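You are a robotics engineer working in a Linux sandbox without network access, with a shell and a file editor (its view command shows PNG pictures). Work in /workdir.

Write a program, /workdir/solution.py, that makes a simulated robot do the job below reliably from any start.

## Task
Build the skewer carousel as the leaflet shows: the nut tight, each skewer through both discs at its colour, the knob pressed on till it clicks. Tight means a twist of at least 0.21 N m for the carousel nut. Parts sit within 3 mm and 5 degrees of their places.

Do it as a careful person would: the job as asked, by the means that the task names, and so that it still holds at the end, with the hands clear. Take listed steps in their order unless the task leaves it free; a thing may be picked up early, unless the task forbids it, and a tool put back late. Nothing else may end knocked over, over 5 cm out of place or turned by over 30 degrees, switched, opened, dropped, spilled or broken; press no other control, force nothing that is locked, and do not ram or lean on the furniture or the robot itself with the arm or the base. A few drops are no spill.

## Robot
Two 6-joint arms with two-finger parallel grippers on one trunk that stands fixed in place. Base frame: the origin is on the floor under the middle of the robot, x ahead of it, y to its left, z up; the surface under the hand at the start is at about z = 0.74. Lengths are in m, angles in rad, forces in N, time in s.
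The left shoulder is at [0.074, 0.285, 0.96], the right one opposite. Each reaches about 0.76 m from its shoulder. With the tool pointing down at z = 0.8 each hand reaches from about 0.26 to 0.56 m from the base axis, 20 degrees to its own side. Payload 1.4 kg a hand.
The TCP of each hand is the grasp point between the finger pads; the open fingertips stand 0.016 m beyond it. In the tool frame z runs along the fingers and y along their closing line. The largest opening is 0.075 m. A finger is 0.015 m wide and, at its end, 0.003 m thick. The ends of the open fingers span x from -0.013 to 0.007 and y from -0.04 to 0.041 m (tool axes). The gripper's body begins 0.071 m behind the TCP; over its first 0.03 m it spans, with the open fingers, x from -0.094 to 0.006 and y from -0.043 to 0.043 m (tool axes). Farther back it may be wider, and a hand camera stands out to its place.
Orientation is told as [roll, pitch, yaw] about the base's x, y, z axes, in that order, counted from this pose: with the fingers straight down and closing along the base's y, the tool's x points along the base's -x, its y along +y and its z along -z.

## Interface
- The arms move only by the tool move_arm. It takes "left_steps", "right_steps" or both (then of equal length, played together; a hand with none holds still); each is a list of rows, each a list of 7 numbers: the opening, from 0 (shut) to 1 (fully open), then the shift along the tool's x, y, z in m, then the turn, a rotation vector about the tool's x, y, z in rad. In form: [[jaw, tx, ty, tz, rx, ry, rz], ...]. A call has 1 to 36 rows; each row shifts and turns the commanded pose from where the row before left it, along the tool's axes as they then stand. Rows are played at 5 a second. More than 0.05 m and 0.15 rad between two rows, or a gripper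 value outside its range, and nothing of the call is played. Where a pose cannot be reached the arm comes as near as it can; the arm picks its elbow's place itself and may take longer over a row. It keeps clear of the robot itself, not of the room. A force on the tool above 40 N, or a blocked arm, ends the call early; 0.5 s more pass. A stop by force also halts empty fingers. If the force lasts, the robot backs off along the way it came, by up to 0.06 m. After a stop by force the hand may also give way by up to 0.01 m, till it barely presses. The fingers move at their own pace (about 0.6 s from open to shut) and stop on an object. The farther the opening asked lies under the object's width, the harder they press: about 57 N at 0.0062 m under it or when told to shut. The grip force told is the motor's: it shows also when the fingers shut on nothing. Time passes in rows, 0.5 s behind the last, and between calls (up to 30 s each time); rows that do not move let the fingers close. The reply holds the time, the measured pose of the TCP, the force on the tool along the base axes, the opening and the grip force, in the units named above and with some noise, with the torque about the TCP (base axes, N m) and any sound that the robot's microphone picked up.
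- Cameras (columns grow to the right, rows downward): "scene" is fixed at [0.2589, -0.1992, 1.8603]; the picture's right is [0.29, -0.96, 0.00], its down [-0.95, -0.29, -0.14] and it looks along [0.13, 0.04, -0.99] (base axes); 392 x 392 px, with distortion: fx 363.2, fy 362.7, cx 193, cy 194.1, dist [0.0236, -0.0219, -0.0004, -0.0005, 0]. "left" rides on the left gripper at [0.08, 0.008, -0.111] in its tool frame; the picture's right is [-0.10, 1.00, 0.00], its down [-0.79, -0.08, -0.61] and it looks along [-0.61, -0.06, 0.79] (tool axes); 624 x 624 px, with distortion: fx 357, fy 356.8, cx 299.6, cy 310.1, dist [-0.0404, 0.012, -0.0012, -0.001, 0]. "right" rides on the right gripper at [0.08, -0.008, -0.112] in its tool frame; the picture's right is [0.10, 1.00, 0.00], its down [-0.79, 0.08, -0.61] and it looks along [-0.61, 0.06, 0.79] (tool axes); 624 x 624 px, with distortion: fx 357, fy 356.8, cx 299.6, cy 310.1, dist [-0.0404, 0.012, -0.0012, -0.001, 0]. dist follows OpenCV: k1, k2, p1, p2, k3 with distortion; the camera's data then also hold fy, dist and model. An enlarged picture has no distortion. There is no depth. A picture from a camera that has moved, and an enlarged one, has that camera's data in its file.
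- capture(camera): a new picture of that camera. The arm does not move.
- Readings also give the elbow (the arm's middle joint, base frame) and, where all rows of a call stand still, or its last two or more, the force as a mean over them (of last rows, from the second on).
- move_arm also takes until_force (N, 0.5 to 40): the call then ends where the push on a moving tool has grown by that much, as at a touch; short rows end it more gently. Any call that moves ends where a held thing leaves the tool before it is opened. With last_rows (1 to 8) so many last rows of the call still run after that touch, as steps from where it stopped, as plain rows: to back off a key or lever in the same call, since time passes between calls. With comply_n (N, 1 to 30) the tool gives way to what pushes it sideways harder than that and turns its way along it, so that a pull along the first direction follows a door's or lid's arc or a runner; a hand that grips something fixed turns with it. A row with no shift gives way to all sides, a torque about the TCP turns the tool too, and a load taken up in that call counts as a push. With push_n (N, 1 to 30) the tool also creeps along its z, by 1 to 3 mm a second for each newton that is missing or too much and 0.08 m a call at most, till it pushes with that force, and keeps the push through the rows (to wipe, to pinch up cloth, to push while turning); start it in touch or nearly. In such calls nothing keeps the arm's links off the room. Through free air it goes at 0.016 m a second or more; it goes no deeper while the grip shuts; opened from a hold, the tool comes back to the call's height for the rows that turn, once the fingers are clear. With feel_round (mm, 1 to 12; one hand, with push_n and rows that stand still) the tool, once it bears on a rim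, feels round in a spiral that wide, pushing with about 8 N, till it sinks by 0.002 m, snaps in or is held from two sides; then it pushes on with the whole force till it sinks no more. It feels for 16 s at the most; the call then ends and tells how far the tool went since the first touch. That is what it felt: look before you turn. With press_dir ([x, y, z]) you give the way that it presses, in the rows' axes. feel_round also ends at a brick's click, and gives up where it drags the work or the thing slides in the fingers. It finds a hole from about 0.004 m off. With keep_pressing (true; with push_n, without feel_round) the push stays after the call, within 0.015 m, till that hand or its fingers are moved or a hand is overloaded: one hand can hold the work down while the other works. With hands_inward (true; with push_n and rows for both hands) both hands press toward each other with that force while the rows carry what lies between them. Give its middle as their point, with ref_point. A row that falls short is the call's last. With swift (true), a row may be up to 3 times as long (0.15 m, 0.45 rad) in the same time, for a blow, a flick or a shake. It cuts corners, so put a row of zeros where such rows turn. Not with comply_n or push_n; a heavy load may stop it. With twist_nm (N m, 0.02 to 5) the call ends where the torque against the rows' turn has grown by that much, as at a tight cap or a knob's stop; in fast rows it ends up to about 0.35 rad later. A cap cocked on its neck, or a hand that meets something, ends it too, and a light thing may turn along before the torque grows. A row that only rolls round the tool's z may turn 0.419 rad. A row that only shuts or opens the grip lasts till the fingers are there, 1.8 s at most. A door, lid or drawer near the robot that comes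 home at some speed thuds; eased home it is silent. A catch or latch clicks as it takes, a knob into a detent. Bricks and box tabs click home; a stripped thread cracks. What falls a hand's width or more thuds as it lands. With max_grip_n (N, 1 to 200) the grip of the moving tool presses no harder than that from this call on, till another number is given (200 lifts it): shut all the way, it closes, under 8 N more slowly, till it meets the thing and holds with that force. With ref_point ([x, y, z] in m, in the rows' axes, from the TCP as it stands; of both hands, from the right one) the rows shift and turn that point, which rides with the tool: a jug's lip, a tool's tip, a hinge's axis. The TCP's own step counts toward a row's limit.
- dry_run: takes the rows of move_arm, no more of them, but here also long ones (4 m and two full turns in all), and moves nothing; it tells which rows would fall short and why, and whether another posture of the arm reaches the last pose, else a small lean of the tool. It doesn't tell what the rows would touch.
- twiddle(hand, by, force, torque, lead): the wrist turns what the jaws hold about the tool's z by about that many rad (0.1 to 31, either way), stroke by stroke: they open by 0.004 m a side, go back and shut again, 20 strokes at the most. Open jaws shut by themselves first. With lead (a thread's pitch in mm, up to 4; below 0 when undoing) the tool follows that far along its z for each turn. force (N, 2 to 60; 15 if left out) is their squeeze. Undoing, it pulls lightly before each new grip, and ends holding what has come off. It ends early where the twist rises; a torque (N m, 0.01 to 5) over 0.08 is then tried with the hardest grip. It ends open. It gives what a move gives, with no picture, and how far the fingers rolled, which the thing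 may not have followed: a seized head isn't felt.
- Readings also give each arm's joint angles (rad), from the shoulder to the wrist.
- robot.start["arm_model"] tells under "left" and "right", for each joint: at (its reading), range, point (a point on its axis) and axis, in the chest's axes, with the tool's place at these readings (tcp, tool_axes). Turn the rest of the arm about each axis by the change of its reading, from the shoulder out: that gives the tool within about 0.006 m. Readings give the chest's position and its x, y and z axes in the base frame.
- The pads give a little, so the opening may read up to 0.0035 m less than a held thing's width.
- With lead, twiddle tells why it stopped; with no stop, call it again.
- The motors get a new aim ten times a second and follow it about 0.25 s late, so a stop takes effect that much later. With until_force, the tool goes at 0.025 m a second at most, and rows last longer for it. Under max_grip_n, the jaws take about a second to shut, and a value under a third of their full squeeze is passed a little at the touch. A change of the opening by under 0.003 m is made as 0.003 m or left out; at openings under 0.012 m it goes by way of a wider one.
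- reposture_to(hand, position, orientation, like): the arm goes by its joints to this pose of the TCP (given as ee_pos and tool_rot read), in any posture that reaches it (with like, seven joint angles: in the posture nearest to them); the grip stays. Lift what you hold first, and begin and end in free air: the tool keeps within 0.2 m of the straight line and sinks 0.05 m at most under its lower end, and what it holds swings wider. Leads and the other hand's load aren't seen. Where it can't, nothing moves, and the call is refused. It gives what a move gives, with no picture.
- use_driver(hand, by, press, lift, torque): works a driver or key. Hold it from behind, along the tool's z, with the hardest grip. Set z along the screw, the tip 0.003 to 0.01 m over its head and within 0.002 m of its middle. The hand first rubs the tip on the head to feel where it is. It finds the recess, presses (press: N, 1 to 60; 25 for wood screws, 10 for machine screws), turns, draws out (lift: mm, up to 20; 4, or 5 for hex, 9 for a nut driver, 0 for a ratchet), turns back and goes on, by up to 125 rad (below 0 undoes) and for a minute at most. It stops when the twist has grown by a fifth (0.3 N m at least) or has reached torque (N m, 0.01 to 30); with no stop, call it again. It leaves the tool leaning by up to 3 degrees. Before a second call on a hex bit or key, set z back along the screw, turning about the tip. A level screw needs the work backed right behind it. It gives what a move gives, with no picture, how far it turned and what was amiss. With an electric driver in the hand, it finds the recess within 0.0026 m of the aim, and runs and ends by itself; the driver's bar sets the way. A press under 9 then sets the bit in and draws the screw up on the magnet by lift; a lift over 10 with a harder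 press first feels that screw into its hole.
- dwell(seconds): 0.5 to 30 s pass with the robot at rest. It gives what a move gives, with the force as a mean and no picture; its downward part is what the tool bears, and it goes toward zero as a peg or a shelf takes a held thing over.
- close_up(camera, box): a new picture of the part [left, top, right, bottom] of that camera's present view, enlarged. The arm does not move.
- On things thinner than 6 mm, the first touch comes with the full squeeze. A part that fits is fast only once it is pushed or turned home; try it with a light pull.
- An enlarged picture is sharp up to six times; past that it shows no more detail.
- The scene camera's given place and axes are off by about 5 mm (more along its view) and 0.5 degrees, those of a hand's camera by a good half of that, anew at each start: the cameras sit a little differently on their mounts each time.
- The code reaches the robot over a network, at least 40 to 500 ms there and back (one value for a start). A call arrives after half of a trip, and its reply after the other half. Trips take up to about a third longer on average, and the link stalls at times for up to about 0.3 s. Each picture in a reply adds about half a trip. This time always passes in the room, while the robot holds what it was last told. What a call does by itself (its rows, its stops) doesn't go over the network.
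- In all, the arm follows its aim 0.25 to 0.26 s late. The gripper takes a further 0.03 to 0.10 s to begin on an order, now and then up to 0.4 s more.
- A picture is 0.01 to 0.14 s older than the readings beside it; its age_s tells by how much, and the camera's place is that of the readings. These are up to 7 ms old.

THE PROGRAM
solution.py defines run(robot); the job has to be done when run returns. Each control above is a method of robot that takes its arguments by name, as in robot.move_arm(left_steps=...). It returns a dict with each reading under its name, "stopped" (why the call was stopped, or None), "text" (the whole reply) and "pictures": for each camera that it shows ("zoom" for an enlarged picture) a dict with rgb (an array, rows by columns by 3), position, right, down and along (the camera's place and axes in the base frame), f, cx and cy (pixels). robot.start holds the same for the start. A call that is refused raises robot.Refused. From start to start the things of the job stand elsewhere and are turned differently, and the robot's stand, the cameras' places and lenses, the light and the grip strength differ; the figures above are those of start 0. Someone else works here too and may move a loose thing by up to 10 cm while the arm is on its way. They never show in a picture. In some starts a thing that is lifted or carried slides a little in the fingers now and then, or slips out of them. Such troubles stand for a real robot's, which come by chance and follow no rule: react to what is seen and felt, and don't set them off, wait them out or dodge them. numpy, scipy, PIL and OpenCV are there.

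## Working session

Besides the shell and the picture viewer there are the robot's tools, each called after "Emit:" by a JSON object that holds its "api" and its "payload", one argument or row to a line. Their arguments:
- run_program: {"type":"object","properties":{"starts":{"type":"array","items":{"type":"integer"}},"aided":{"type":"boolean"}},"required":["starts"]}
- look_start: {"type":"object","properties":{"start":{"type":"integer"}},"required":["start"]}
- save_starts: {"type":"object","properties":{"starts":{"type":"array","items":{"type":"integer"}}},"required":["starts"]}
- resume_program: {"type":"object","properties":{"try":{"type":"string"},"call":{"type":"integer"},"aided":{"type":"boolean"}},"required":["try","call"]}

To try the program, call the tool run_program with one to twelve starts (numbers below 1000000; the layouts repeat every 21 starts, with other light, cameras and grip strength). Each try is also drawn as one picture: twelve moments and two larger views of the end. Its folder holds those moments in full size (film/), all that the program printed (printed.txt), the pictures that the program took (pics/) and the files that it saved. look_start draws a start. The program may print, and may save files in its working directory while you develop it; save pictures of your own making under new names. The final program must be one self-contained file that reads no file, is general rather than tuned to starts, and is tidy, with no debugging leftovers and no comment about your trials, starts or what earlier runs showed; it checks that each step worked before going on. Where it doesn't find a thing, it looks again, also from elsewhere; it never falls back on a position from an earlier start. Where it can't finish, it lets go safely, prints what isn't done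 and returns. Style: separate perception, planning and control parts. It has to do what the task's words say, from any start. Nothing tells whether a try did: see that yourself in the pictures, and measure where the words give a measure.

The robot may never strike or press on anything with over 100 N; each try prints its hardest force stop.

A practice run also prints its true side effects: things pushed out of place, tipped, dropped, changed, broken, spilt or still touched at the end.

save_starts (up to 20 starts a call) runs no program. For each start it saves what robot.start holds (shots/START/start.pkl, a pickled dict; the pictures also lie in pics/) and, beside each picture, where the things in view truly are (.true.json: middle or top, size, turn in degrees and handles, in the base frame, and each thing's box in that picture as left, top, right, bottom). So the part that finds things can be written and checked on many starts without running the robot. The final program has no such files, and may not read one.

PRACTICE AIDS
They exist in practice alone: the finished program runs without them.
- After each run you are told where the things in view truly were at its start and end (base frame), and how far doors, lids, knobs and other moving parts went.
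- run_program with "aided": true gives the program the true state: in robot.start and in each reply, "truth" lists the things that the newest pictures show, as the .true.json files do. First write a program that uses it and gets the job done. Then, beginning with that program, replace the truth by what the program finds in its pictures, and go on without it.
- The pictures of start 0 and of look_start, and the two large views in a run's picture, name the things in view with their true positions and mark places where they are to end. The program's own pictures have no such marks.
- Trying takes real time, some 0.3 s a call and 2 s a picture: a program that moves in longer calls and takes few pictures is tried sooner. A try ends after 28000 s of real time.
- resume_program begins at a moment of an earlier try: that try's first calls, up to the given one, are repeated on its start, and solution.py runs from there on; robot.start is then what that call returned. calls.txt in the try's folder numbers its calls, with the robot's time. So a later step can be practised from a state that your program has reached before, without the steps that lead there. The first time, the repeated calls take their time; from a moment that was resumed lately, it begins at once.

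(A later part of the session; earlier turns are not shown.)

```bash
cd /workdir; ls; wc -l src/* dev/*.py; cat src/a_geometry.py src/b_arm.py src/c_fit.py
```

```text
dev
pics
runs
shots
solution.py
src
start0
  127 src/a_geometry.py
   74 src/b_arm.py
  296 src/c_fit.py
  143 src/d_parts.py
  153 src/e_map.py
  142 src/f_plan.py
  130 src/g_hand.py
  121 src/h_eyes.py
    6 dev/build.py
   46 dev/dbg.py
    6 dev/dm.py
   13 dev/dry.py
   14 dev/dry2.py
   43 dev/fingers.py
   40 dev/kinfit.py
   27 dev/kinfit2.py
   90 dev/lib.py
   63 dev/measure.py
   14 dev/measure2.py
   16 dev/mont.py
   16 dev/ortho.py
   27 dev/quick.py
   12 dev/reach.py
    7 dev/t.py
   13 dev/t_fric.py
   14 dev/viz.py
   30 dev/x1.py
   72 dev/x2.py
   29 dev/x3.py
   17 dev/x4.py
 1801 total
import copy
import itertools
import math

import cv2
import numpy as np
from scipy.sparse.csgraph import dijkstra
from scipy.spatial import ConvexHull
from scipy.spatial.transform import Rotation

# ======================================================================================
# Geometry: poses are 4 x 4 matrices, lengths are metres, angles are radians
# ======================================================================================

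MM = 0.001
DEG = math.pi / 180
UP = np.array([0.0, 0.0, 1.0])
FINGERS_DOWN = np.diag([-1.0, 1.0, -1.0])
norm = np.linalg.norm


def unit(v):
    v = np.asarray(v, float)
    return v / np.maximum(norm(v, axis=-1, keepdims=True), 1e-12)


def turn(vector):
    """Rotation matrix of a rotation vector."""
    return cv2.Rodrigues(np.asarray(vector, float))[0]


def turn_vector(R):
    return Rotation.from_matrix(R).as_rotvec()


def rot_x(a):
    return turn([a, 0, 0])


def rot_y(a):
    return turn([0, a, 0])


def rot_z(a):
    return turn([0, 0, a])


def turn_onto(a, b):
    """The smallest rotation that takes direction a to direction b."""
    axis = np.cross(a, b)
    return turn(unit(axis) * math.atan2(norm(axis), np.dot(a, b)))


def pose(R=np.eye(3), p=(0, 0, 0)):
    T = np.eye(4)
    T[:3, :3], T[:3, 3] = R, p
    return T


def shift(x=0.0, y=0.0, z=0.0):
    return pose(p=(x, y, z))


def inverse(T):
    return pose(T[:3, :3].T, -T[:3, :3].T @ T[:3, 3])


def apply(T, points):
    return np.asarray(points, float) @ T[:3, :3].T + T[:3, 3]


def twist(d):
    """Pose of a small motion (shift, rotation vector)."""
    return pose(turn(d[3:]), d[:3])


def difference(A, B):
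    """Shift and rotation vector that lead from pose A to pose B, in A's axes."""
    D = inverse(A) @ B
    return np.r_[D[:3, 3], turn_vector(D[:3, :3])]


def blend(A, B, share):
    return A @ twist(difference(A, B) * share)


def carry(T):
    """Matrix that tells a small motion of a frame in the axes of a pose T that rides on it."""
    A = np.kron(np.eye(2), T[:3, :3].T)
    A[:3, 3:] = T[:3, :3].T @ np.cross(np.eye(3), T[:3, 3]).T
    return A


def gap(A, B):
    """Distance between the origins of two poses."""
    return norm(A[..., :3, 3] - B[..., :3, 3], axis=-1)


def ring(radius, z, count):
    a = np.arange(count) * 2 * math.pi / count
    return np.stack([radius * np.cos(a), radius * np.sin(a), z + 0 * a], 1)


def wrap(a, period=2 * math.pi):
    return (a + period / 2) % period - period / 2


def heading(v):
    return math.atan2(v[1], v[0])


def tilt_of(T):
    return math.acos(np.clip(T[2, 2], -1, 1))


def yaw_of(T):
    """Turn about the vertical that is left once the pose's z axis is set upright."""
    return heading((turn_onto(T[:3, 2], UP) @ T[:3, :3])[:, 0])


def upright(p, yaw=0.0):
    return pose(rot_z(yaw), p)


def tool_pose(p, yaw=0.0, lean=0.0):
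    """Tool with a level closing line; the fingers lean from straight down toward the heading yaw."""
    return pose(rot_z(yaw) @ rot_y(-lean) @ FINGERS_DOWN, p)


# ======================================================================================
# The arm's kinematics
# ======================================================================================

def about(axis, angles):
    """Rotation matrices about a base axis (0, 1 or 2), one for each angle."""
    R = np.zeros(np.shape(angles) + (3, 3))
    i, j = (axis + 1) % 3, (axis + 2) % 3
    R[..., axis, axis] = 1
    R[..., i, i] = R[..., j, j] = np.cos(angles)
    R[..., j, i], R[..., i, j] = np.sin(angles), -np.sin(angles)
    return R


class Linkage:
    """Closed-form kinematics. Joints: swing, shoulder, elbow, wrist pitch, wrist swing, roll."""

    def __init__(self, start, side):
        model = start['arm_model'][side]
        point = np.array(model['point']) + start['chest position']
        upper, fore, hinge = point[3] - point[1], point[4] - point[3], unit(model['axis'][5])
        wrist = point[5] + hinge * np.dot(point[4] - point[5], hinge)
        self.base = np.r_[point[0, :2], point[1, 2]]
        self.shoulder, self.upper, self.fore = norm(point[1] - self.base), norm(upper), norm(fore)
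        self.crank = model['at'][3] - math.acos(np.dot(unit(upper), unit(fore)))
        self.neck = norm(wrist - point[4])
        self.reach = np.array(model['tool_axes']) @ (np.add(model['tcp'], start['chest position']) - wrist)
        ranges = np.array(model['range'])
        self.limits = np.array([(-2.0, 2.0), ranges[1], (self.crank + 0.2, ranges[3, 1]), ranges[4],
                                (-1.3, 1.3), ranges[6]])

    def joints(self, T):
        """Joint angles for one or many tool poses; NaN beyond the arm's length."""
        R = T[..., :3, :3]
        wrist = T[..., :3, 3] - R @ self.reach - self.base
        swing = np.arctan2(wrist[..., 1], wrist[..., 0])
        local = about(2, -swing) @ R @ FINGERS_DOWN
        pitch = np.arctan2(local[..., 0, 2], local[..., 2, 2])
        out = np.hypot(wrist[..., 0], wrist[..., 1]) + self.neck * np.sin(pitch) - self.shoulder
        up = wrist[..., 2] + self.neck * np.cos(pitch)
        a, b, d = self.upper, self.fore, np.hypot(out, up)
        with np.errstate(invalid='ignore'):
            shoulder = np.arctan2(out, up) - np.arccos((a * a + d * d - b * b) / (2 * a * d))
            elbow = np.arccos((d * d - a * a - b * b) / (2 * a * b)) + self.crank
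        return np.stack([swing, shoulder, elbow, pitch + math.pi - shoulder - elbow,
                         -np.arcsin(np.clip(local[..., 1, 2], -1, 1)),
                         np.arctan2(local[..., 1, 0], local[..., 1, 1])], -1)

    def frames(self, q):
        """Tool pose, and a point on each joint's axis with that axis, for one or many sets of angles."""
        q = np.asarray(q, float)
        plane = about(2, q[..., 0])
        shoulder = self.base + self.shoulder * plane[..., 0]
        elbow = shoulder + self.upper * (plane @ about(1, q[..., 1]))[..., 2]
        knuckle = elbow + self.fore * (plane @ about(1, q[..., 1] + q[..., 2] - self.crank))[..., 2]
        pitched = plane @ about(1, q[..., 1:4].sum(-1) - math.pi)
        wrist = knuckle - self.neck * pitched[..., 2]
        swung = pitched @ about(0, q[..., 4])
        T = np.zeros(q.shape[:-1] + (4, 4))
        T[..., :3, :3] = swung @ about(2, q[..., 5]) @ FINGERS_DOWN
        T[..., :3, 3], T[..., 3, 3] = wrist + T[..., :3, :3] @ self.reach, 1
        points = np.stack([self.base + 0 * wrist, shoulder, elbow, knuckle, wrist, wrist], -2)
        axes = np.stack([plane[..., 2]] + 3 * [plane[..., 1]] + [pitched[..., 0], swung[..., 2]], -2)
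        return T, points, axes

    def tool(self, q):
        return self.frames(q)[0]

    def margin(self, q):
        """How far the angles stay from the joints' ends; negative where they cannot be taken."""
        room = np.minimum(q - self.limits[:, 0], self.limits[:, 1] - q).min(-1)
        return np.nan_to_num(room, nan=-1.0)


# ======================================================================================
# Perception: outlines of shapes, and fitting them to pictures
# ======================================================================================

class Shape:
    """A body of revolution about z, with further edges.

    profile: (radius, height, flags) rows from the bottom up; 'e' marks a circular edge, 'c' a circle that
    shows only as part of the contour, 's' a wall (up to the next row) whose silhouette shows.
    lines: straight edges. spots: level circles (x, y, z, radius). bar: a square bar, as (half width,
    height) rows.
    """

    def __init__(self, profile, lines=(), spots=(), bar=()):
        rows = [(r * MM, z * MM, flags) for r, z, flags in profile]
        pairs = list(zip(rows, rows[1:]))
        self.circles = [(0, 0, z, r) for r, z, flags in rows if 'e' in flags]
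        self.circles += [tuple(np.array(s) * MM) for s in spots]
        self.walls = [(a[0], a[1], b[0], b[1]) for a, b in pairs if 's' in a[2]]
        self.skin = np.array([(a[0], a[1], b[0], b[1]) for a, b in pairs])
        self.bends = [(a, b, c) for a, b, c in zip(rows, rows[1:], rows[2:]) if 'c' in b[2]]
        self.lines = [np.array(l, float) * MM for l in lines]
        self.bar = [(w * MM, z * MM) for w, z in bar]
        self.radius = max(r for r, _, _ in rows)
        self.height = max(z for _, z, _ in rows)

    def topped(self, other, height):
        """This shape with another one set on its axis at that height."""
        both, h = copy.copy(self), height
        both.circles = self.circles + [(x, y, z + h, r) for x, y, z, r in other.circles if x == y == 0]
        both.walls = self.walls + [(r0, z0 + h, r1, z1 + h) for r0, z0, r1, z1 in other.walls]
        both.skin = np.vstack([self.skin, other.skin + [0, h, 0, h]])
        both.bends = self.bends + [[(r, z + h, f) for r, z, f in bend] for bend in other.bends]
        both.height = max(self.height, other.height + h)
        return both

    def segments(self, eye):
        """Straight edges and silhouettes as seen from eye."""
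        found = list(self.lines)
        rho, towards = math.hypot(eye[0], eye[1]), heading(eye)
        for r0, z0, r1, z1 in self.walls:
            r_at_eye = r0 + (r1 - r0) * (eye[2] - z0) / (z1 - z0)
            if abs(r_at_eye) < rho:
                for side in (-1, 1):
                    a = towards + side * math.acos(r_at_eye / rho)
                    c, s = math.cos(a), math.sin(a)
                    found.append(np.array([[r0 * c, r0 * s, z0], [r1 * c, r1 * s, z1]]))
        for (w0, z0), (w1, z1) in zip(self.bar, self.bar[1:]):
            w_at_eye = w0 + (w1 - w0) * (eye[2] - z0) / (z1 - z0)
            for sx, sy in ((1, 1), (-1, 1), (-1, -1), (1, -1)):
                if max(sx * eye[0], sy * eye[1]) > w_at_eye:
                    found.append(np.array([[sx * w0, sy * w0, z0], [sx * w1, sy * w1, z1]]))
                nx, ny = (sx + sy) / 2, (sy - sx) / 2
                if nx * eye[0] + ny * eye[1] > w_at_eye:
                    found.append(np.array([[sx * w1, sy * w1, z1], [sy * w1, -sx * w1, z1]]))
        return found

    def outline(self, eye, spacing):
        """Points on all edges, their tangents, and the number of the edge that each lies on."""
        points, tangents = [], []
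        for x, y, z, r in self.circles:
            a = np.linspace(0, 2 * math.pi, max(10, int(2 * math.pi * r / spacing)), endpoint=False)
            points.append(np.stack([x + r * np.cos(a), y + r * np.sin(a), z + 0 * a], 1))
            tangents.append(np.stack([-np.sin(a), np.cos(a), 0 * a], 1))
        for (r0, z0, _), (r, z, _), (r1, z1, _) in self.bends:
            a = np.linspace(0, 2 * math.pi, max(10, int(2 * math.pi * r / spacing)), endpoint=False)
            out, above = eye[0] * np.cos(a) + eye[1] * np.sin(a) - r, eye[2] - z
            a = a[((z - z0) * out > (r - r0) * above) != ((z1 - z) * out > (r1 - r) * above)]
            points.append(np.stack([r * np.cos(a), r * np.sin(a), z + 0 * a], 1))
            tangents.append(np.stack([-np.sin(a), np.cos(a), 0 * a], 1))
        for a, b in self.segments(eye):
            n = max(2, int(norm(b - a) / spacing))
            points.append(a + (b - a) * ((np.arange(n) + 0.75) / (n + 0.5))[:, None])
            tangents.append(np.tile(unit(b - a), (n, 1)))
        edge = np.concatenate([np.full(len(p), i) for i, p in enumerate(points)])
        return np.concatenate(points), np.concatenate(tangents), edge

    def hides(self, points, eye):
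        """Which of the points the body hides from eye."""
        ray = eye - points
        length = norm(ray, axis=1)[:, None]
        ray = ray / length
        x, y, z = (points[:, i:i + 1] for i in range(3))
        dx, dy, dz = (ray[:, i:i + 1] for i in range(3))
        r0, z0, r1, z1 = self.skin.T
        level = np.abs(z1 - z0) < 1e-7
        slope = (r1 - r0) / np.where(level, 1, z1 - z0)
        r = r0 + slope * (z - z0)
        a, b = dx * dx + dy * dy - (slope * dz) ** 2, x * dx + y * dy - r * slope * dz
        c = x * x + y * y - r * r
        with np.errstate(invalid='ignore', divide='ignore'):
            t = (z0 - z) / dz
            reach = np.hypot(x + t * dx, y + t * dy)
            hit = level & (t > MM) & (t < length) & ((reach - r0) * (reach - r1) < 0)
            for sign in (-1, 1):
                t = (-b + sign * np.sqrt(b * b - a * c)) / a
                hit |= ~level & (t > MM) & (t < length) & ((z + t * dz - z0) * (z + t * dz - z1) < 0)
        return hit.any(1)


class Block:
    """A convex body given by its corners; it only serves to hide things."""

    def __init__(self, corners):
        self.planes = ConvexHull(np.array(corners, float)).equations

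    def hides(self, points, eye):
        start = points @ self.planes[:, :3].T + self.planes[:, 3]
        rate = (eye - points) @ self.planes[:, :3].T
        t = -start / np.where(np.abs(rate) < 1e-12, 1e-12, rate)
        enter = np.where(rate < 0, t, 0).max(1)
        leave = np.where(rate < 0, 1, t).min(1)
        return enter < leave


class Picture:
    """An undistorted picture with its pinhole camera, and the camera's pose as the robot reads it."""

    def __init__(self, data):
        self.rgb = data['rgb']
        self.f, self.centre = float(data['f']), np.array([data['cx'], data['cy']], float)
        u, _, v = np.linalg.svd(np.array([data['right'], data['down'], data['along']], float).T)
        self.camera = pose(u @ v, data['position'])
        self.size = np.array(self.rgb.shape[1::-1])
        self.matrix = np.array([[self.f, 0, self.centre[0]], [0, self.f, self.centre[1]], [0, 0, 1]])
        self._tones = {}

    def tones(self, blur):
        """The picture on a logarithmic scale, so that edges in shade count as edges in light do."""
        if blur not in self._tones:
            smooth = cv2.GaussianBlur(self.rgb.astype(np.float32), (0, 0), blur)
            self._tones[blur] = np.log(smooth + 16)
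        return self._tones[blur]

    def project(self, X):
        X = np.asarray(X, float)
        return X[..., :2] / np.maximum(X[..., 2:], 1e-6) * self.f + self.centre

    def ray(self, pixel):
        xy = (np.asarray(pixel, float) - self.centre) / self.f
        return unit(np.concatenate([xy, np.ones_like(xy[..., :1])], -1))

    def inside(self, pixels, margin=0):
        return ((pixels >= margin) & (pixels <= self.size - 1 - margin)).all(-1)

    def colours(self, pixels):
        pixels = np.asarray(pixels, np.float32).reshape(1, -1, 2)
        return np.exp(cv2.remap(self.tones(1.0), pixels, None, cv2.INTER_LINEAR,
                                borderMode=cv2.BORDER_REPLICATE)[0]) - 16


def hidden(X, screens):
    """Which camera-frame points lie behind one of the screens, given as (body, pose in the camera)."""
    covered = np.zeros(len(X), bool)
    for body, T in screens:
        back = inverse(T)
        covered |= body.hides(apply(back, X), back[:3, 3])
    return covered


class Outline:
    """The visible edge points of a shape at pose T (camera frame) in a picture."""

    def __init__(self, picture, shape, T, screens=(), pitch=7.0):
        eye = inverse(T)[:3, 3]
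        distance = norm(eye - [0, 0, shape.height / 2])
        P, D, edge = shape.outline(eye, pitch * distance / picture.f)
        X = apply(T, P)
        keep = (X[:, 2] > 0.02) & picture.inside(picture.project(X), 4)
        keep[keep] = ~(shape.hides(P[keep], eye) | hidden(X[keep], screens))
        self.points, self.edge, X, D = P[keep], edge[keep], X[keep], D[keep] @ T[:3, :3].T
        self.pixels = picture.project(X)
        slant = X[:, :2] / X[:, 2:]
        along = D[:, :2] - slant * D[:, 2:]
        self.weight = np.clip(norm(along, axis=1), 0.15, 1.0)
        self.tangent = unit(along)
        self.normal = self.tangent[:, ::-1] * [-1, 1]
        rate = np.c_[self.normal, -(self.normal * slant).sum(1)] * (picture.f / X[:, 2:]) @ T[:3, :3]
        self.jacobian = np.c_[rate, np.cross(self.points, rate)]

    def responses(self, picture, reach):
        """Offsets along the normals, and how clearly the picture has an edge at each of them."""
        stride = max(1.0, reach / 16)
        steps = np.arange(-int(reach / stride) - 2, int(reach / stride) + 3) * stride
        tones = picture.tones(round(max(1.0, 0.8 * stride), 1))
        lanes = []
        for lane in (-2.5, 0.0, 2.5):
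            at = (self.pixels + lane * self.tangent)[:, None] + steps[:, None] * self.normal[:, None]
            lanes.append(cv2.remap(tones, at.astype(np.float32), None, cv2.INTER_LINEAR,
                                   borderMode=cv2.BORDER_REPLICATE))
        mean = sum(lanes) / 3
        across = norm(mean[:, 2:] - mean[:, :-2], axis=2) / (2 * stride)
        along = norm(lanes[2] - lanes[0], axis=2)[:, 1:-1] / 5
        low, mid, high = across[:, :-2], across[:, 1:-1], across[:, 2:]
        peak = (mid >= low) & (mid > high)
        offsets = steps[2:-2] + stride * np.where(peak, (high - low) / (2 * (2 * mid - low - high) + 1e-9), 0)
        grain = 2.5 * np.median(along) + 0.004 / stride
        clarity = peak * mid ** 2 / (mid ** 2 + grain ** 2 + (3 * along[:, 1:-1]) ** 2)
        return offsets, clarity ** 2


class Fit:
    """A fitted pose (camera frame), the share of the outline that lies on edges, and its covariance."""

    def __init__(self, T, score, covariance=None):
        self.T, self.score, self.covariance = T, score, covariance


def spread(shift_sigma, tilt_sigma, yaw_sigma=None):
    """Information matrix of a guess with these uncertainties, in the shape's own axes."""
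    shifts = np.broadcast_to(shift_sigma, 3)
    return np.diag(np.r_[shifts, tilt_sigma, tilt_sigma, yaw_sigma or tilt_sigma] ** -2.0)


def fit_shape(pictures, shape, T, information, screens=(), reaches=(12, 6, 3), guess=None):
    """Moves the pose until the shape's outline lies on the edges of pictures taken from one place."""
    guess = T if guess is None else guess
    score, normal = 0.0, information
    for reach in reaches:
        outlines = [(p, Outline(p, shape, T, screens)) for p in pictures]
        outlines = [(o, *o.responses(p, reach)) for p, o in outlines if len(o.points)]
        if sum(len(o.points) for o, _, _ in outlines) < 12:
            return Fit(T, 0.0)
        J = np.concatenate([o.jacobian for o, _, _ in outlines])
        weight = np.concatenate([o.weight for o, _, _ in outlines])
        offsets, clarity = (np.concatenate([o[i] for o in outlines]) for i in (1, 2))
        away, d = difference(guess, T), np.zeros(6)
        for sigma in np.geomspace(max(0.55 * reach, 1.2), max(0.2 * reach, 0.9), 6):
            miss = offsets - (J @ d)[:, None]
            match = clarity * np.exp(-0.5 * (miss / sigma) ** 2)
            w = weight / (match.sum(1) + 0.15) / (2 * sigma) ** 2
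            normal = J.T @ (J * (w * match.sum(1))[:, None]) + information
            d = d + np.linalg.solve(normal, J.T @ (w * (match * miss).sum(1)) - information @ (away + d))
        miss = offsets - (J @ d)[:, None]
        score = float(np.average((clarity * np.exp(-0.5 * (miss / 1.5) ** 2)).max(1), weights=weight))
        T = T @ twist(d)
    return Fit(T, score, np.linalg.inv(normal))


class EdgeMap:
    """A small copy of a picture that tells, for each of several directions, where such edges run."""

    DIRECTIONS = 12

    def __init__(self, picture, scale):
        self.scale = scale
        small = cv2.resize(picture.tones(1.0), None, fx=1 / scale, fy=1 / scale, interpolation=cv2.INTER_AREA)
        gx, gy = (cv2.Scharr(small, -1, *d) / 32 for d in ((1, 0), (0, 1)))
        xx, yy, xy = (gx * gx).sum(2), (gy * gy).sum(2), (gx * gy).sum(2)
        energy = xx + yy
        clarity = energy / (energy + 6 * np.median(energy) + 0.015 ** 2)
        slope = 0.5 * np.arctan2(2 * xy, xx - yy)
        self.maps = []
        for k in range(self.DIRECTIONS):
            match = (clarity * np.cos(slope - k * math.pi / self.DIRECTIONS) ** 12).astype(np.float32)
            match = cv2.GaussianBlur(cv2.dilate(match, np.ones((2, 2))), (0, 0), 0.8)
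            self.maps.append(match - 0.5 * cv2.blur(match, (15, 15)))
        self.maps = np.array(self.maps)

    def scores(self, outline, reach):
        """Match of the outline for every shift of it by up to reach pixels."""
        n = int(reach / self.scale) + 1
        padded = np.pad(self.maps, ((0, 0), (n, n + 2), (n, n + 2)))
        cells = np.rint((outline.pixels + 0.5) / self.scale).astype(int)
        angles = np.arctan2(outline.normal[:, 1], outline.normal[:, 0])
        layers = np.rint(angles / math.pi * self.DIRECTIONS).astype(int) % self.DIRECTIONS
        total = np.zeros((2 * n + 1, 2 * n + 1), np.float32)
        for (u, v), k, w in zip(cells, layers, outline.weight):
            total += np.float32(w) * padded[k, v:v + 2 * n + 1, u:u + 2 * n + 1]
        return total / max(outline.weight.sum(), 1e-6), n


def search_shape(pictures, shape, guesses, slack, information, screens=(), tries=4):
    """Fits of the shape, best first, near the guessed poses; slack is how far aside it may lie."""
    picture = pictures[0]
    middle = np.array([0, 0, shape.height / 2])
    pixels_per_metre = picture.f / norm(apply(guesses[0], middle))
    scale = float(np.clip(pixels_per_metre * shape.radius / 22, 1.5, 4.0))
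    edges, starts = EdgeMap(picture, scale), []
    for T in guesses:
        outline = Outline(picture, shape, T, screens, pitch=3.5 * scale)
        if len(outline.points) < 10:
            continue
        scores, n = edges.scores(outline, slack * pixels_per_metre)
        at = picture.project(apply(T, middle))
        for _ in range(2):
            v, u = np.unravel_index(scores.argmax(), scores.shape)
            swing = turn_onto(picture.ray(at), picture.ray(at + (np.array([u, v]) - n) * scale))
            starts.append((scores[v, u], pose(swing) @ T))
            scores[max(0, v - 4):v + 5, max(0, u - 4):u + 5] = -1
    starts.sort(key=lambda s: -s[0])
    reaches = (4 * scale, 2.5 * scale, 1.5 * scale + 1, 3)
    fits = [fit_shape(pictures, shape, T, information, screens, reaches) for _, T in starts[:tries]]
    return sorted(fits, key=lambda f: -f.score) or [Fit(guesses[0], 0.0)]
```

```bash
cd /workdir; cat src/d_parts.py src/e_map.py
```

```text
# ======================================================================================
# The things of the job (millimetres; origin under the middle, square holes along x and y)
# ======================================================================================

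TABLE = 0.74
BOARD = TABLE + 8 * MM
HOLE_CIRCLE = 56 * MM
QUARTER = math.pi / 2


class Part:
    """rings: (inner radius, outer radius, bottom, top) of what it is made of. band: radius, bottom and top
    of the wall that the fingers take. seat: its height on the foot."""

    def __init__(self, name, shape, rings, band, seat=0.0):
        self.name, self.shape, self.seat = name, shape, seat * MM
        self.rings, self.band = np.array(rings) * MM, np.array(band) * MM
        self.square = bool(shape.lines or shape.bar)
        self.middle = np.array([0, 0, shape.height / 2])
        self.points = np.vstack([ring(r, z, 4 + int(400 * r)) for _, r, low, high in self.rings
                                 for z in np.linspace(low, high, 2 + int((high - low) / 0.015))])

    def distance(self, points):
        """Distance of points, given in the part's frame, from its surface."""
        rho, z = np.hypot(points[..., 0], points[..., 1]), points[..., 2]
        return np.min([corner_distance(np.maximum(rho - outer, inner - rho if inner else -1),
                                       np.maximum(z - top, bottom - z))
                       for inner, outer, bottom, top in self.rings], 0)


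class Slab:
    """A box, such as a board or the rack."""

    def __init__(self, length, width, height):
        self.half = np.array([length, width, height]) / 2
        self.shape = Block([(x * length, y * width, z * height)
                            for x in (-0.5, 0.5) for y in (-0.5, 0.5) for z in (0, 1)])

    def distance(self, points):
        beyond = np.abs(points - UP * self.half) - self.half
        return corner_distance(corner_distance(beyond[..., 0], beyond[..., 1]), beyond[..., 2])


def corner_distance(a, b):
    return np.hypot(np.maximum(a, 0), np.maximum(b, 0)) + np.minimum(np.maximum(a, b), 0)


def square(z, half=7.0):
    corners = [(half, half, z), (-half, half, z), (-half, -half, z), (half, -half, z)]
    return [(corners[i], corners[i - 1]) for i in range(4)]


def eight_holes(z, radius):
    return [(x, y, z, radius) for x, y, _ in ring(HOLE_CIRCLE / MM, 0, 8)]


def sleeve(name, radius, height, seat):
    shape = Shape([(0, 0, ''), (radius, 0, 'es'), (radius, height, 'e'), (0, height, '')],
                  square(height) + square(0))
    return Part(name, shape, [(0, radius, 0, height)], (radius, 0, height), seat)


def disc(name, spots, seat):
    shape = Shape([(0, 0, ''), (70, 0, 'e'), (70, 4, 'e'), (16, 4, 'es'), (16, 20, 'e'), (0, 20, '')],
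                  square(20), spots)
    return Part(name, shape, [(0, 70, 0, 4), (0, 16, 0, 20)], (16, 4, 20), seat)


def skewer(name):
    shape = Shape([(0, 0, 's'), (1.95, 6, 's'), (1.95, 99.6, ''), (6.6, 99.6, 'e'), (7.5, 100.5, 'cs'),
                   (7.5, 120.2, 'c'), (5.7, 122, 'e'), (0, 122, '')])
    return Part(name, shape, [(0, 2, 0, 100), (0, 7.5, 100, 122)], (7.5, 100, 122), 32.4)


FOOT = Part('foot', Shape([(0, 0, ''), (94, 0, 'e'), (94, 8, 'e'), (90, 12, 'c'), (6.4, 12, ''), (6.4, 153.2, ''),
                           (3.8, 160, 's'), (3.8, 188.3, ''), (2.9, 189.8, 'e'), (0, 189.8, '')],
                          bar=[(6.75, 12), (6.75, 153.2), (4.1, 159.9)]),
            [(0, 94, 0, 12), (0, 8.5, 0, 158), (0, 4, 0, 190)], (6.75, 8, 153))
PAN = Part('drip pan', Shape([(0, 0, ''), (71, 0, 'es'), (79.5, 14, ''), (83, 14, 'e'), (83, 16, 'e'), (77.8, 16, 'e'),
                              (69, 3, 'e'), (16, 3, 'es'), (16, 20, 'e'), (0, 20, '')], square(20)),
           [(0, 72, 0, 3), (70, 83, 0, 16), (0, 16, 0, 20)], (16, 3, 20), 12)
SHORT_SPACER = sleeve('short spacer', 15, 16, 32)
SILVER_DISC = disc('silver disc', eight_holes(4, 4.25), 48)
LONG_SPACER = sleeve('long spacer', 14, 60, 68)
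BLACK_DISC = disc('black disc', eight_holes(4.4, 3.0) + eight_holes(4.4, 11.6), 128)
COLLAR = sleeve('brass collar', 18, 14, 148)
NUT = Part('nut', Shape([(0, 0, ''), (9, 0, 'es'), (9, 3, ''), (14, 4.6, 'c'), (14.8, 5.3, 'cs'), (14.8, 14, 'c'),
                         (14, 15, 'e'), (0, 15, '')], spots=[(0, 0, 15, 4.27), (0, 0, 0, 4.27)]),
           [(0, 9, 0, 4), (0, 15, 4, 15)], (15, 2, 15), 162)
KNOB = Part('knob', Shape([(0, 0, ''), (9, 0, 'es'), (9, 8, 'es'), (14, 10.3, 'cs'), (15, 11.6, 'cs'),
                           (15, 21.2, 'cs'), (13.6, 23.2, 'cs'), (11, 24, 'c'), (0, 24, '')],
                          spots=[(0, 0, 0, 4.1)]),
            [(0, 9, 0, 10), (0, 15, 10, 24)], (15, 9, 23), 177)
RED_SKEWER, GREEN_SKEWER = skewer('red skewer'), skewer('green skewer')
STACK = [PAN, SHORT_SPACER, SILVER_DISC, LONG_SPACER, BLACK_DISC, COLLAR]
STUD_TOP = FOOT.shape.height


# ======================================================================================
# The hand's own shape (millimetres, tool frame)
# ======================================================================================

FULL_OPENING = 0.075
FINGER_SECTIONS = np.array([(16, -7, 2.3), (-11.5, -25.2, 7.1), (-40, -44, 19), (-62, -58, 24)])
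FINGER_EDGE = 6.5


def finger_shape(opening):
    """The edges of the fingers that the hand's camera sees."""
    g, x, lines = opening / 2 / MM, FINGER_EDGE, []
    for s in (1, -1):
        outer = [(x, s * (g + t), z) for z, _, t in FINGER_SECTIONS[:3]]
        inner = [(x, s * g, 16)] + [(back, s * g, z) for z, back, _ in FINGER_SECTIONS[:3:2]]
        lines += [(inner[0], outer[0]), *zip(outer, outer[1:]), *zip(inner, inner[1:])]
    shape = Shape([(0, 0, ''), (0.01, 0, '')], lines)
    shape.radius = 0.02
    return shape


def hand_blocks(opening):
    """The fingers and the gripper's body as things that hide others."""
    g = opening / 2 / MM
    fingers = [[(x, s * y, z + 0.5) for z, back, t in FINGER_SECTIONS for x in (FINGER_EDGE + 0.5, back - 1)
                for y in (g - 0.2, g + t + 0.5)] for s in (1, -1)]
    body = list(itertools.product((-96, 8), (-45, 45), (-58, -101)))
    return [Block(np.array(corners) * MM) for corners in fingers + [body]]


def hand_balls(opening):
    """Centres and radii of balls that fill the hand; those of the fingertips come first."""
    g, balls = opening / 2 / MM, []
    for z in (14.9, 10, 5, 0, -6, -13, -21, -30, -40, -52, -62):
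        back, t = (np.interp(-z, -FINGER_SECTIONS[:, 0], FINGER_SECTIONS[:, i]) for i in (1, 2))
        r = min(t / 2, 7)
        for x in np.linspace(FINGER_EDGE - r, back + r, 2 + int((FINGER_EDGE - back) / (4 + 1.2 * r))):
            balls += [(x, s * y, z, r) for s in (1, -1) for y in {g + r, g + t - r}]
    balls += [(x, y, z, 8) for x in np.linspace(-87, -1, 7) for y in np.linspace(-36, 36, 6) for z in (-78, -96)]
    balls += [(-44, 0, z, 33) for z in (-115, -140)] + [(x, 0, -123, 12) for x in range(0, 80, 14)]
    balls += [(88, y, -121, 18) for y in (-8, 8)]
    balls = np.array(balls) * MM
    return balls[:, :3], balls[:, 3]


# ======================================================================================
# Perception: the map of things, and the errors of the arms, estimated together
# ======================================================================================

def read_pose(reply, side):
    return pose(Rotation.from_euler('xyz', reply[side + '_tool_rot']).as_matrix() @ FINGERS_DOWN,
                reply[side + '_ee_pos'])


class Calibration:
    """What the readings of one arm miss: offset, sag and play of each joint, and the camera's seat."""

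    SIGMAS = np.repeat([1.5 * DEG, 0.04, 0.12 * DEG, 3 * MM, 0.5 * DEG], [6, 6, 6, 3, 3])
    HAND_MIDDLE = (-0.04, 0, -0.1)

    def __init__(self, start, side):
        self.linkage = Linkage(start, side)
        self.view = Picture(start['pictures'][side])
        self.mount = inverse(read_pose(start, side)) @ self.view.camera
        self.errors = np.zeros(24)

    @property
    def lens(self):
        """The camera's pose in the tool frame."""
        return self.mount @ twist(self.errors[18:])

    def terms(self, q, sense):
        T, points, axes = self.linkage.frames(q)
        lever = (axes * np.cross(apply(T, self.HAND_MIDDLE) - points, -UP)).sum(1)
        return np.hstack([np.eye(6), np.diag(lever), np.diag(sense)])

    def correction(self, q, sense):
        """What to add to the joints' readings; sense tells which way each joint last moved."""
        return self.terms(q, sense) @ self.errors[:18]

    def camera(self, q, sense):
        """The camera's pose, and how each error moves it (in its own axes)."""
        terms = self.terms(q, sense)
        T, points, axes = self.linkage.frames(q + terms @ self.errors[:18])
        C = T @ self.lens
        rates = np.c_[np.cross(axes, C[:3, 3] - points) @ C[:3, :3], axes @ C[:3, :3]].T
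        return C, np.c_[rates @ terms, np.eye(6)]


class Thing:
    """A part at a pose. level: the height it is known to stand upright on. riders: parts set on it."""

    def __init__(self, part, T, level=None):
        self.part, self.shape, self.T, self.level = part, part.shape, T, level
        self.sightings, self.riders = [], []
        self.memory = T, spread(0.1, 1.0)

    def bodies(self):
        return [(self.part, self.T)] + [(part, self.T @ T) for part, T in self.riders]

    def priors(self):
        if self.level is None:
            return [self.memory]
        standing = upright([*self.T[:2, 3], self.level], yaw_of(self.T))
        return [self.memory, (standing, spread([1e3, 1e3, 0.3 * MM], 0.15 * DEG, 1e3))]


class Sighting:
    """A thing's fitted pose in a picture of a hand's camera."""

    def __init__(self, picture, fit, shape):
        self.side, self.q, self.sense, self.T = picture.side, picture.q, picture.sense, fit.T
        ray = np.r_[inverse(fit.T)[:3, 3], 0, 0, 0]
        size = max(shape.radius, shape.height / 2)
        self.covariance = fit.covariance + np.outer(ray, ray) * (0.08 * MM / size) ** 2


class Map:
    """Least squares over the errors of both arms (24 each) and the pose of each thing."""

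    COLUMNS = {'left': slice(0, 24), 'right': slice(24, 48)}
    JOINT_NOISE = 0.08 * DEG

    def __init__(self, start):
        self.calibrations = {side: Calibration(start, side) for side in self.COLUMNS}
        self.things = []
        self.known = np.diag(np.tile(Calibration.SIGMAS, 2) ** -2.0)
        self.known_pull = np.zeros(48)

    @property
    def errors(self):
        return np.concatenate([c.errors for c in self.calibrations.values()])

    def compare(self, thing, sighting):
        """Miss of the sighting, its rates of change, and the share of it that the arm's model can't tell."""
        camera, rates = self.calibrations[sighting.side].camera(sighting.q, sighting.sense)
        expected = inverse(camera) @ thing.T
        rates = carry(expected) @ rates
        J = np.c_[np.zeros((6, 48)), np.eye(6)]
        J[:, self.COLUMNS[sighting.side]] = -rates
        noise = rates[:, :6] @ rates[:, :6].T * self.JOINT_NOISE ** 2
        return difference(sighting.T, expected), J, noise + np.linalg.inv(spread(0.3 * MM, 0.1 * DEG))

    def equations(self, thing):
        """The thing's normal equations for the arms' errors alone, and how its pose follows from them."""
        H, g = np.zeros((54, 54)), np.zeros(54)
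        for anchor, information in thing.priors():
            H[48:, 48:] += information
            g[48:] += information @ difference(anchor, thing.T)
        for sighting in thing.sightings:
            miss, J, noise = self.compare(thing, sighting)
            W = np.linalg.inv(noise + sighting.covariance)
            W /= 1 + miss @ W @ miss / 30
            H += J.T @ W @ J
            g += J.T @ W @ miss
        follow = np.linalg.solve(H[48:, 48:], np.c_[H[48:, :48], g[48:]])
        reduced = np.c_[H[:48, :48], g[:48]] - H[:48, 48:] @ follow
        return reduced[:, :48], reduced[:, 48], follow

    def solve(self, rounds=3):
        things = [t for t in self.things if t.sightings]
        for _ in range(rounds):
            blocks = [self.equations(t) for t in things]
            H = self.known + sum(b[0] for b in blocks)
            step = -np.linalg.solve(H, self.known @ self.errors - self.known_pull + sum(b[1] for b in blocks))
            for side, columns in self.COLUMNS.items():
                self.calibrations[side].errors += step[columns]
            for thing, (_, _, follow) in zip(things, blocks):
                thing.T = thing.T @ twist(-follow @ np.r_[step, 1])

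    def learn_seat(self, side, fit):
        """Takes in where the camera saw its own fingers."""
        lens = self.calibrations[side].lens
        J = np.zeros((6, 48))
        J[:, self.COLUMNS[side]][:, 18:] = -carry(inverse(lens))
        W = np.linalg.inv(fit.covariance + np.linalg.inv(spread(0.4 * MM, 1.0 * DEG)))
        self.known += J.T @ W @ J
        self.known_pull += J.T @ W @ (J @ self.errors - difference(fit.T, inverse(lens)))

    def loosen(self, thing, T=None, shift_sigma=0.1, turn_sigma=1.0):
        """The thing may have moved: its sightings stay only as what they tell about the arms."""
        H, g, _ = self.equations(thing)
        self.known += H
        self.known_pull += H @ self.errors - g
        thing.T = thing.T if T is None else T
        thing.sightings, thing.memory = [], (thing.T, spread(shift_sigma, turn_sigma))

    def remove(self, thing):
        self.loosen(thing)
        self.things.remove(thing)

    def as_seen(self, thing):
        """The thing's pose with the arm's momentary error put on it, for a move from where it was last seen."""
        sighting = thing.sightings[-1]
        miss, _, noise = self.compare(thing, sighting)
        return thing.T @ twist(-noise @ np.linalg.solve(noise + sighting.covariance, miss))
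```

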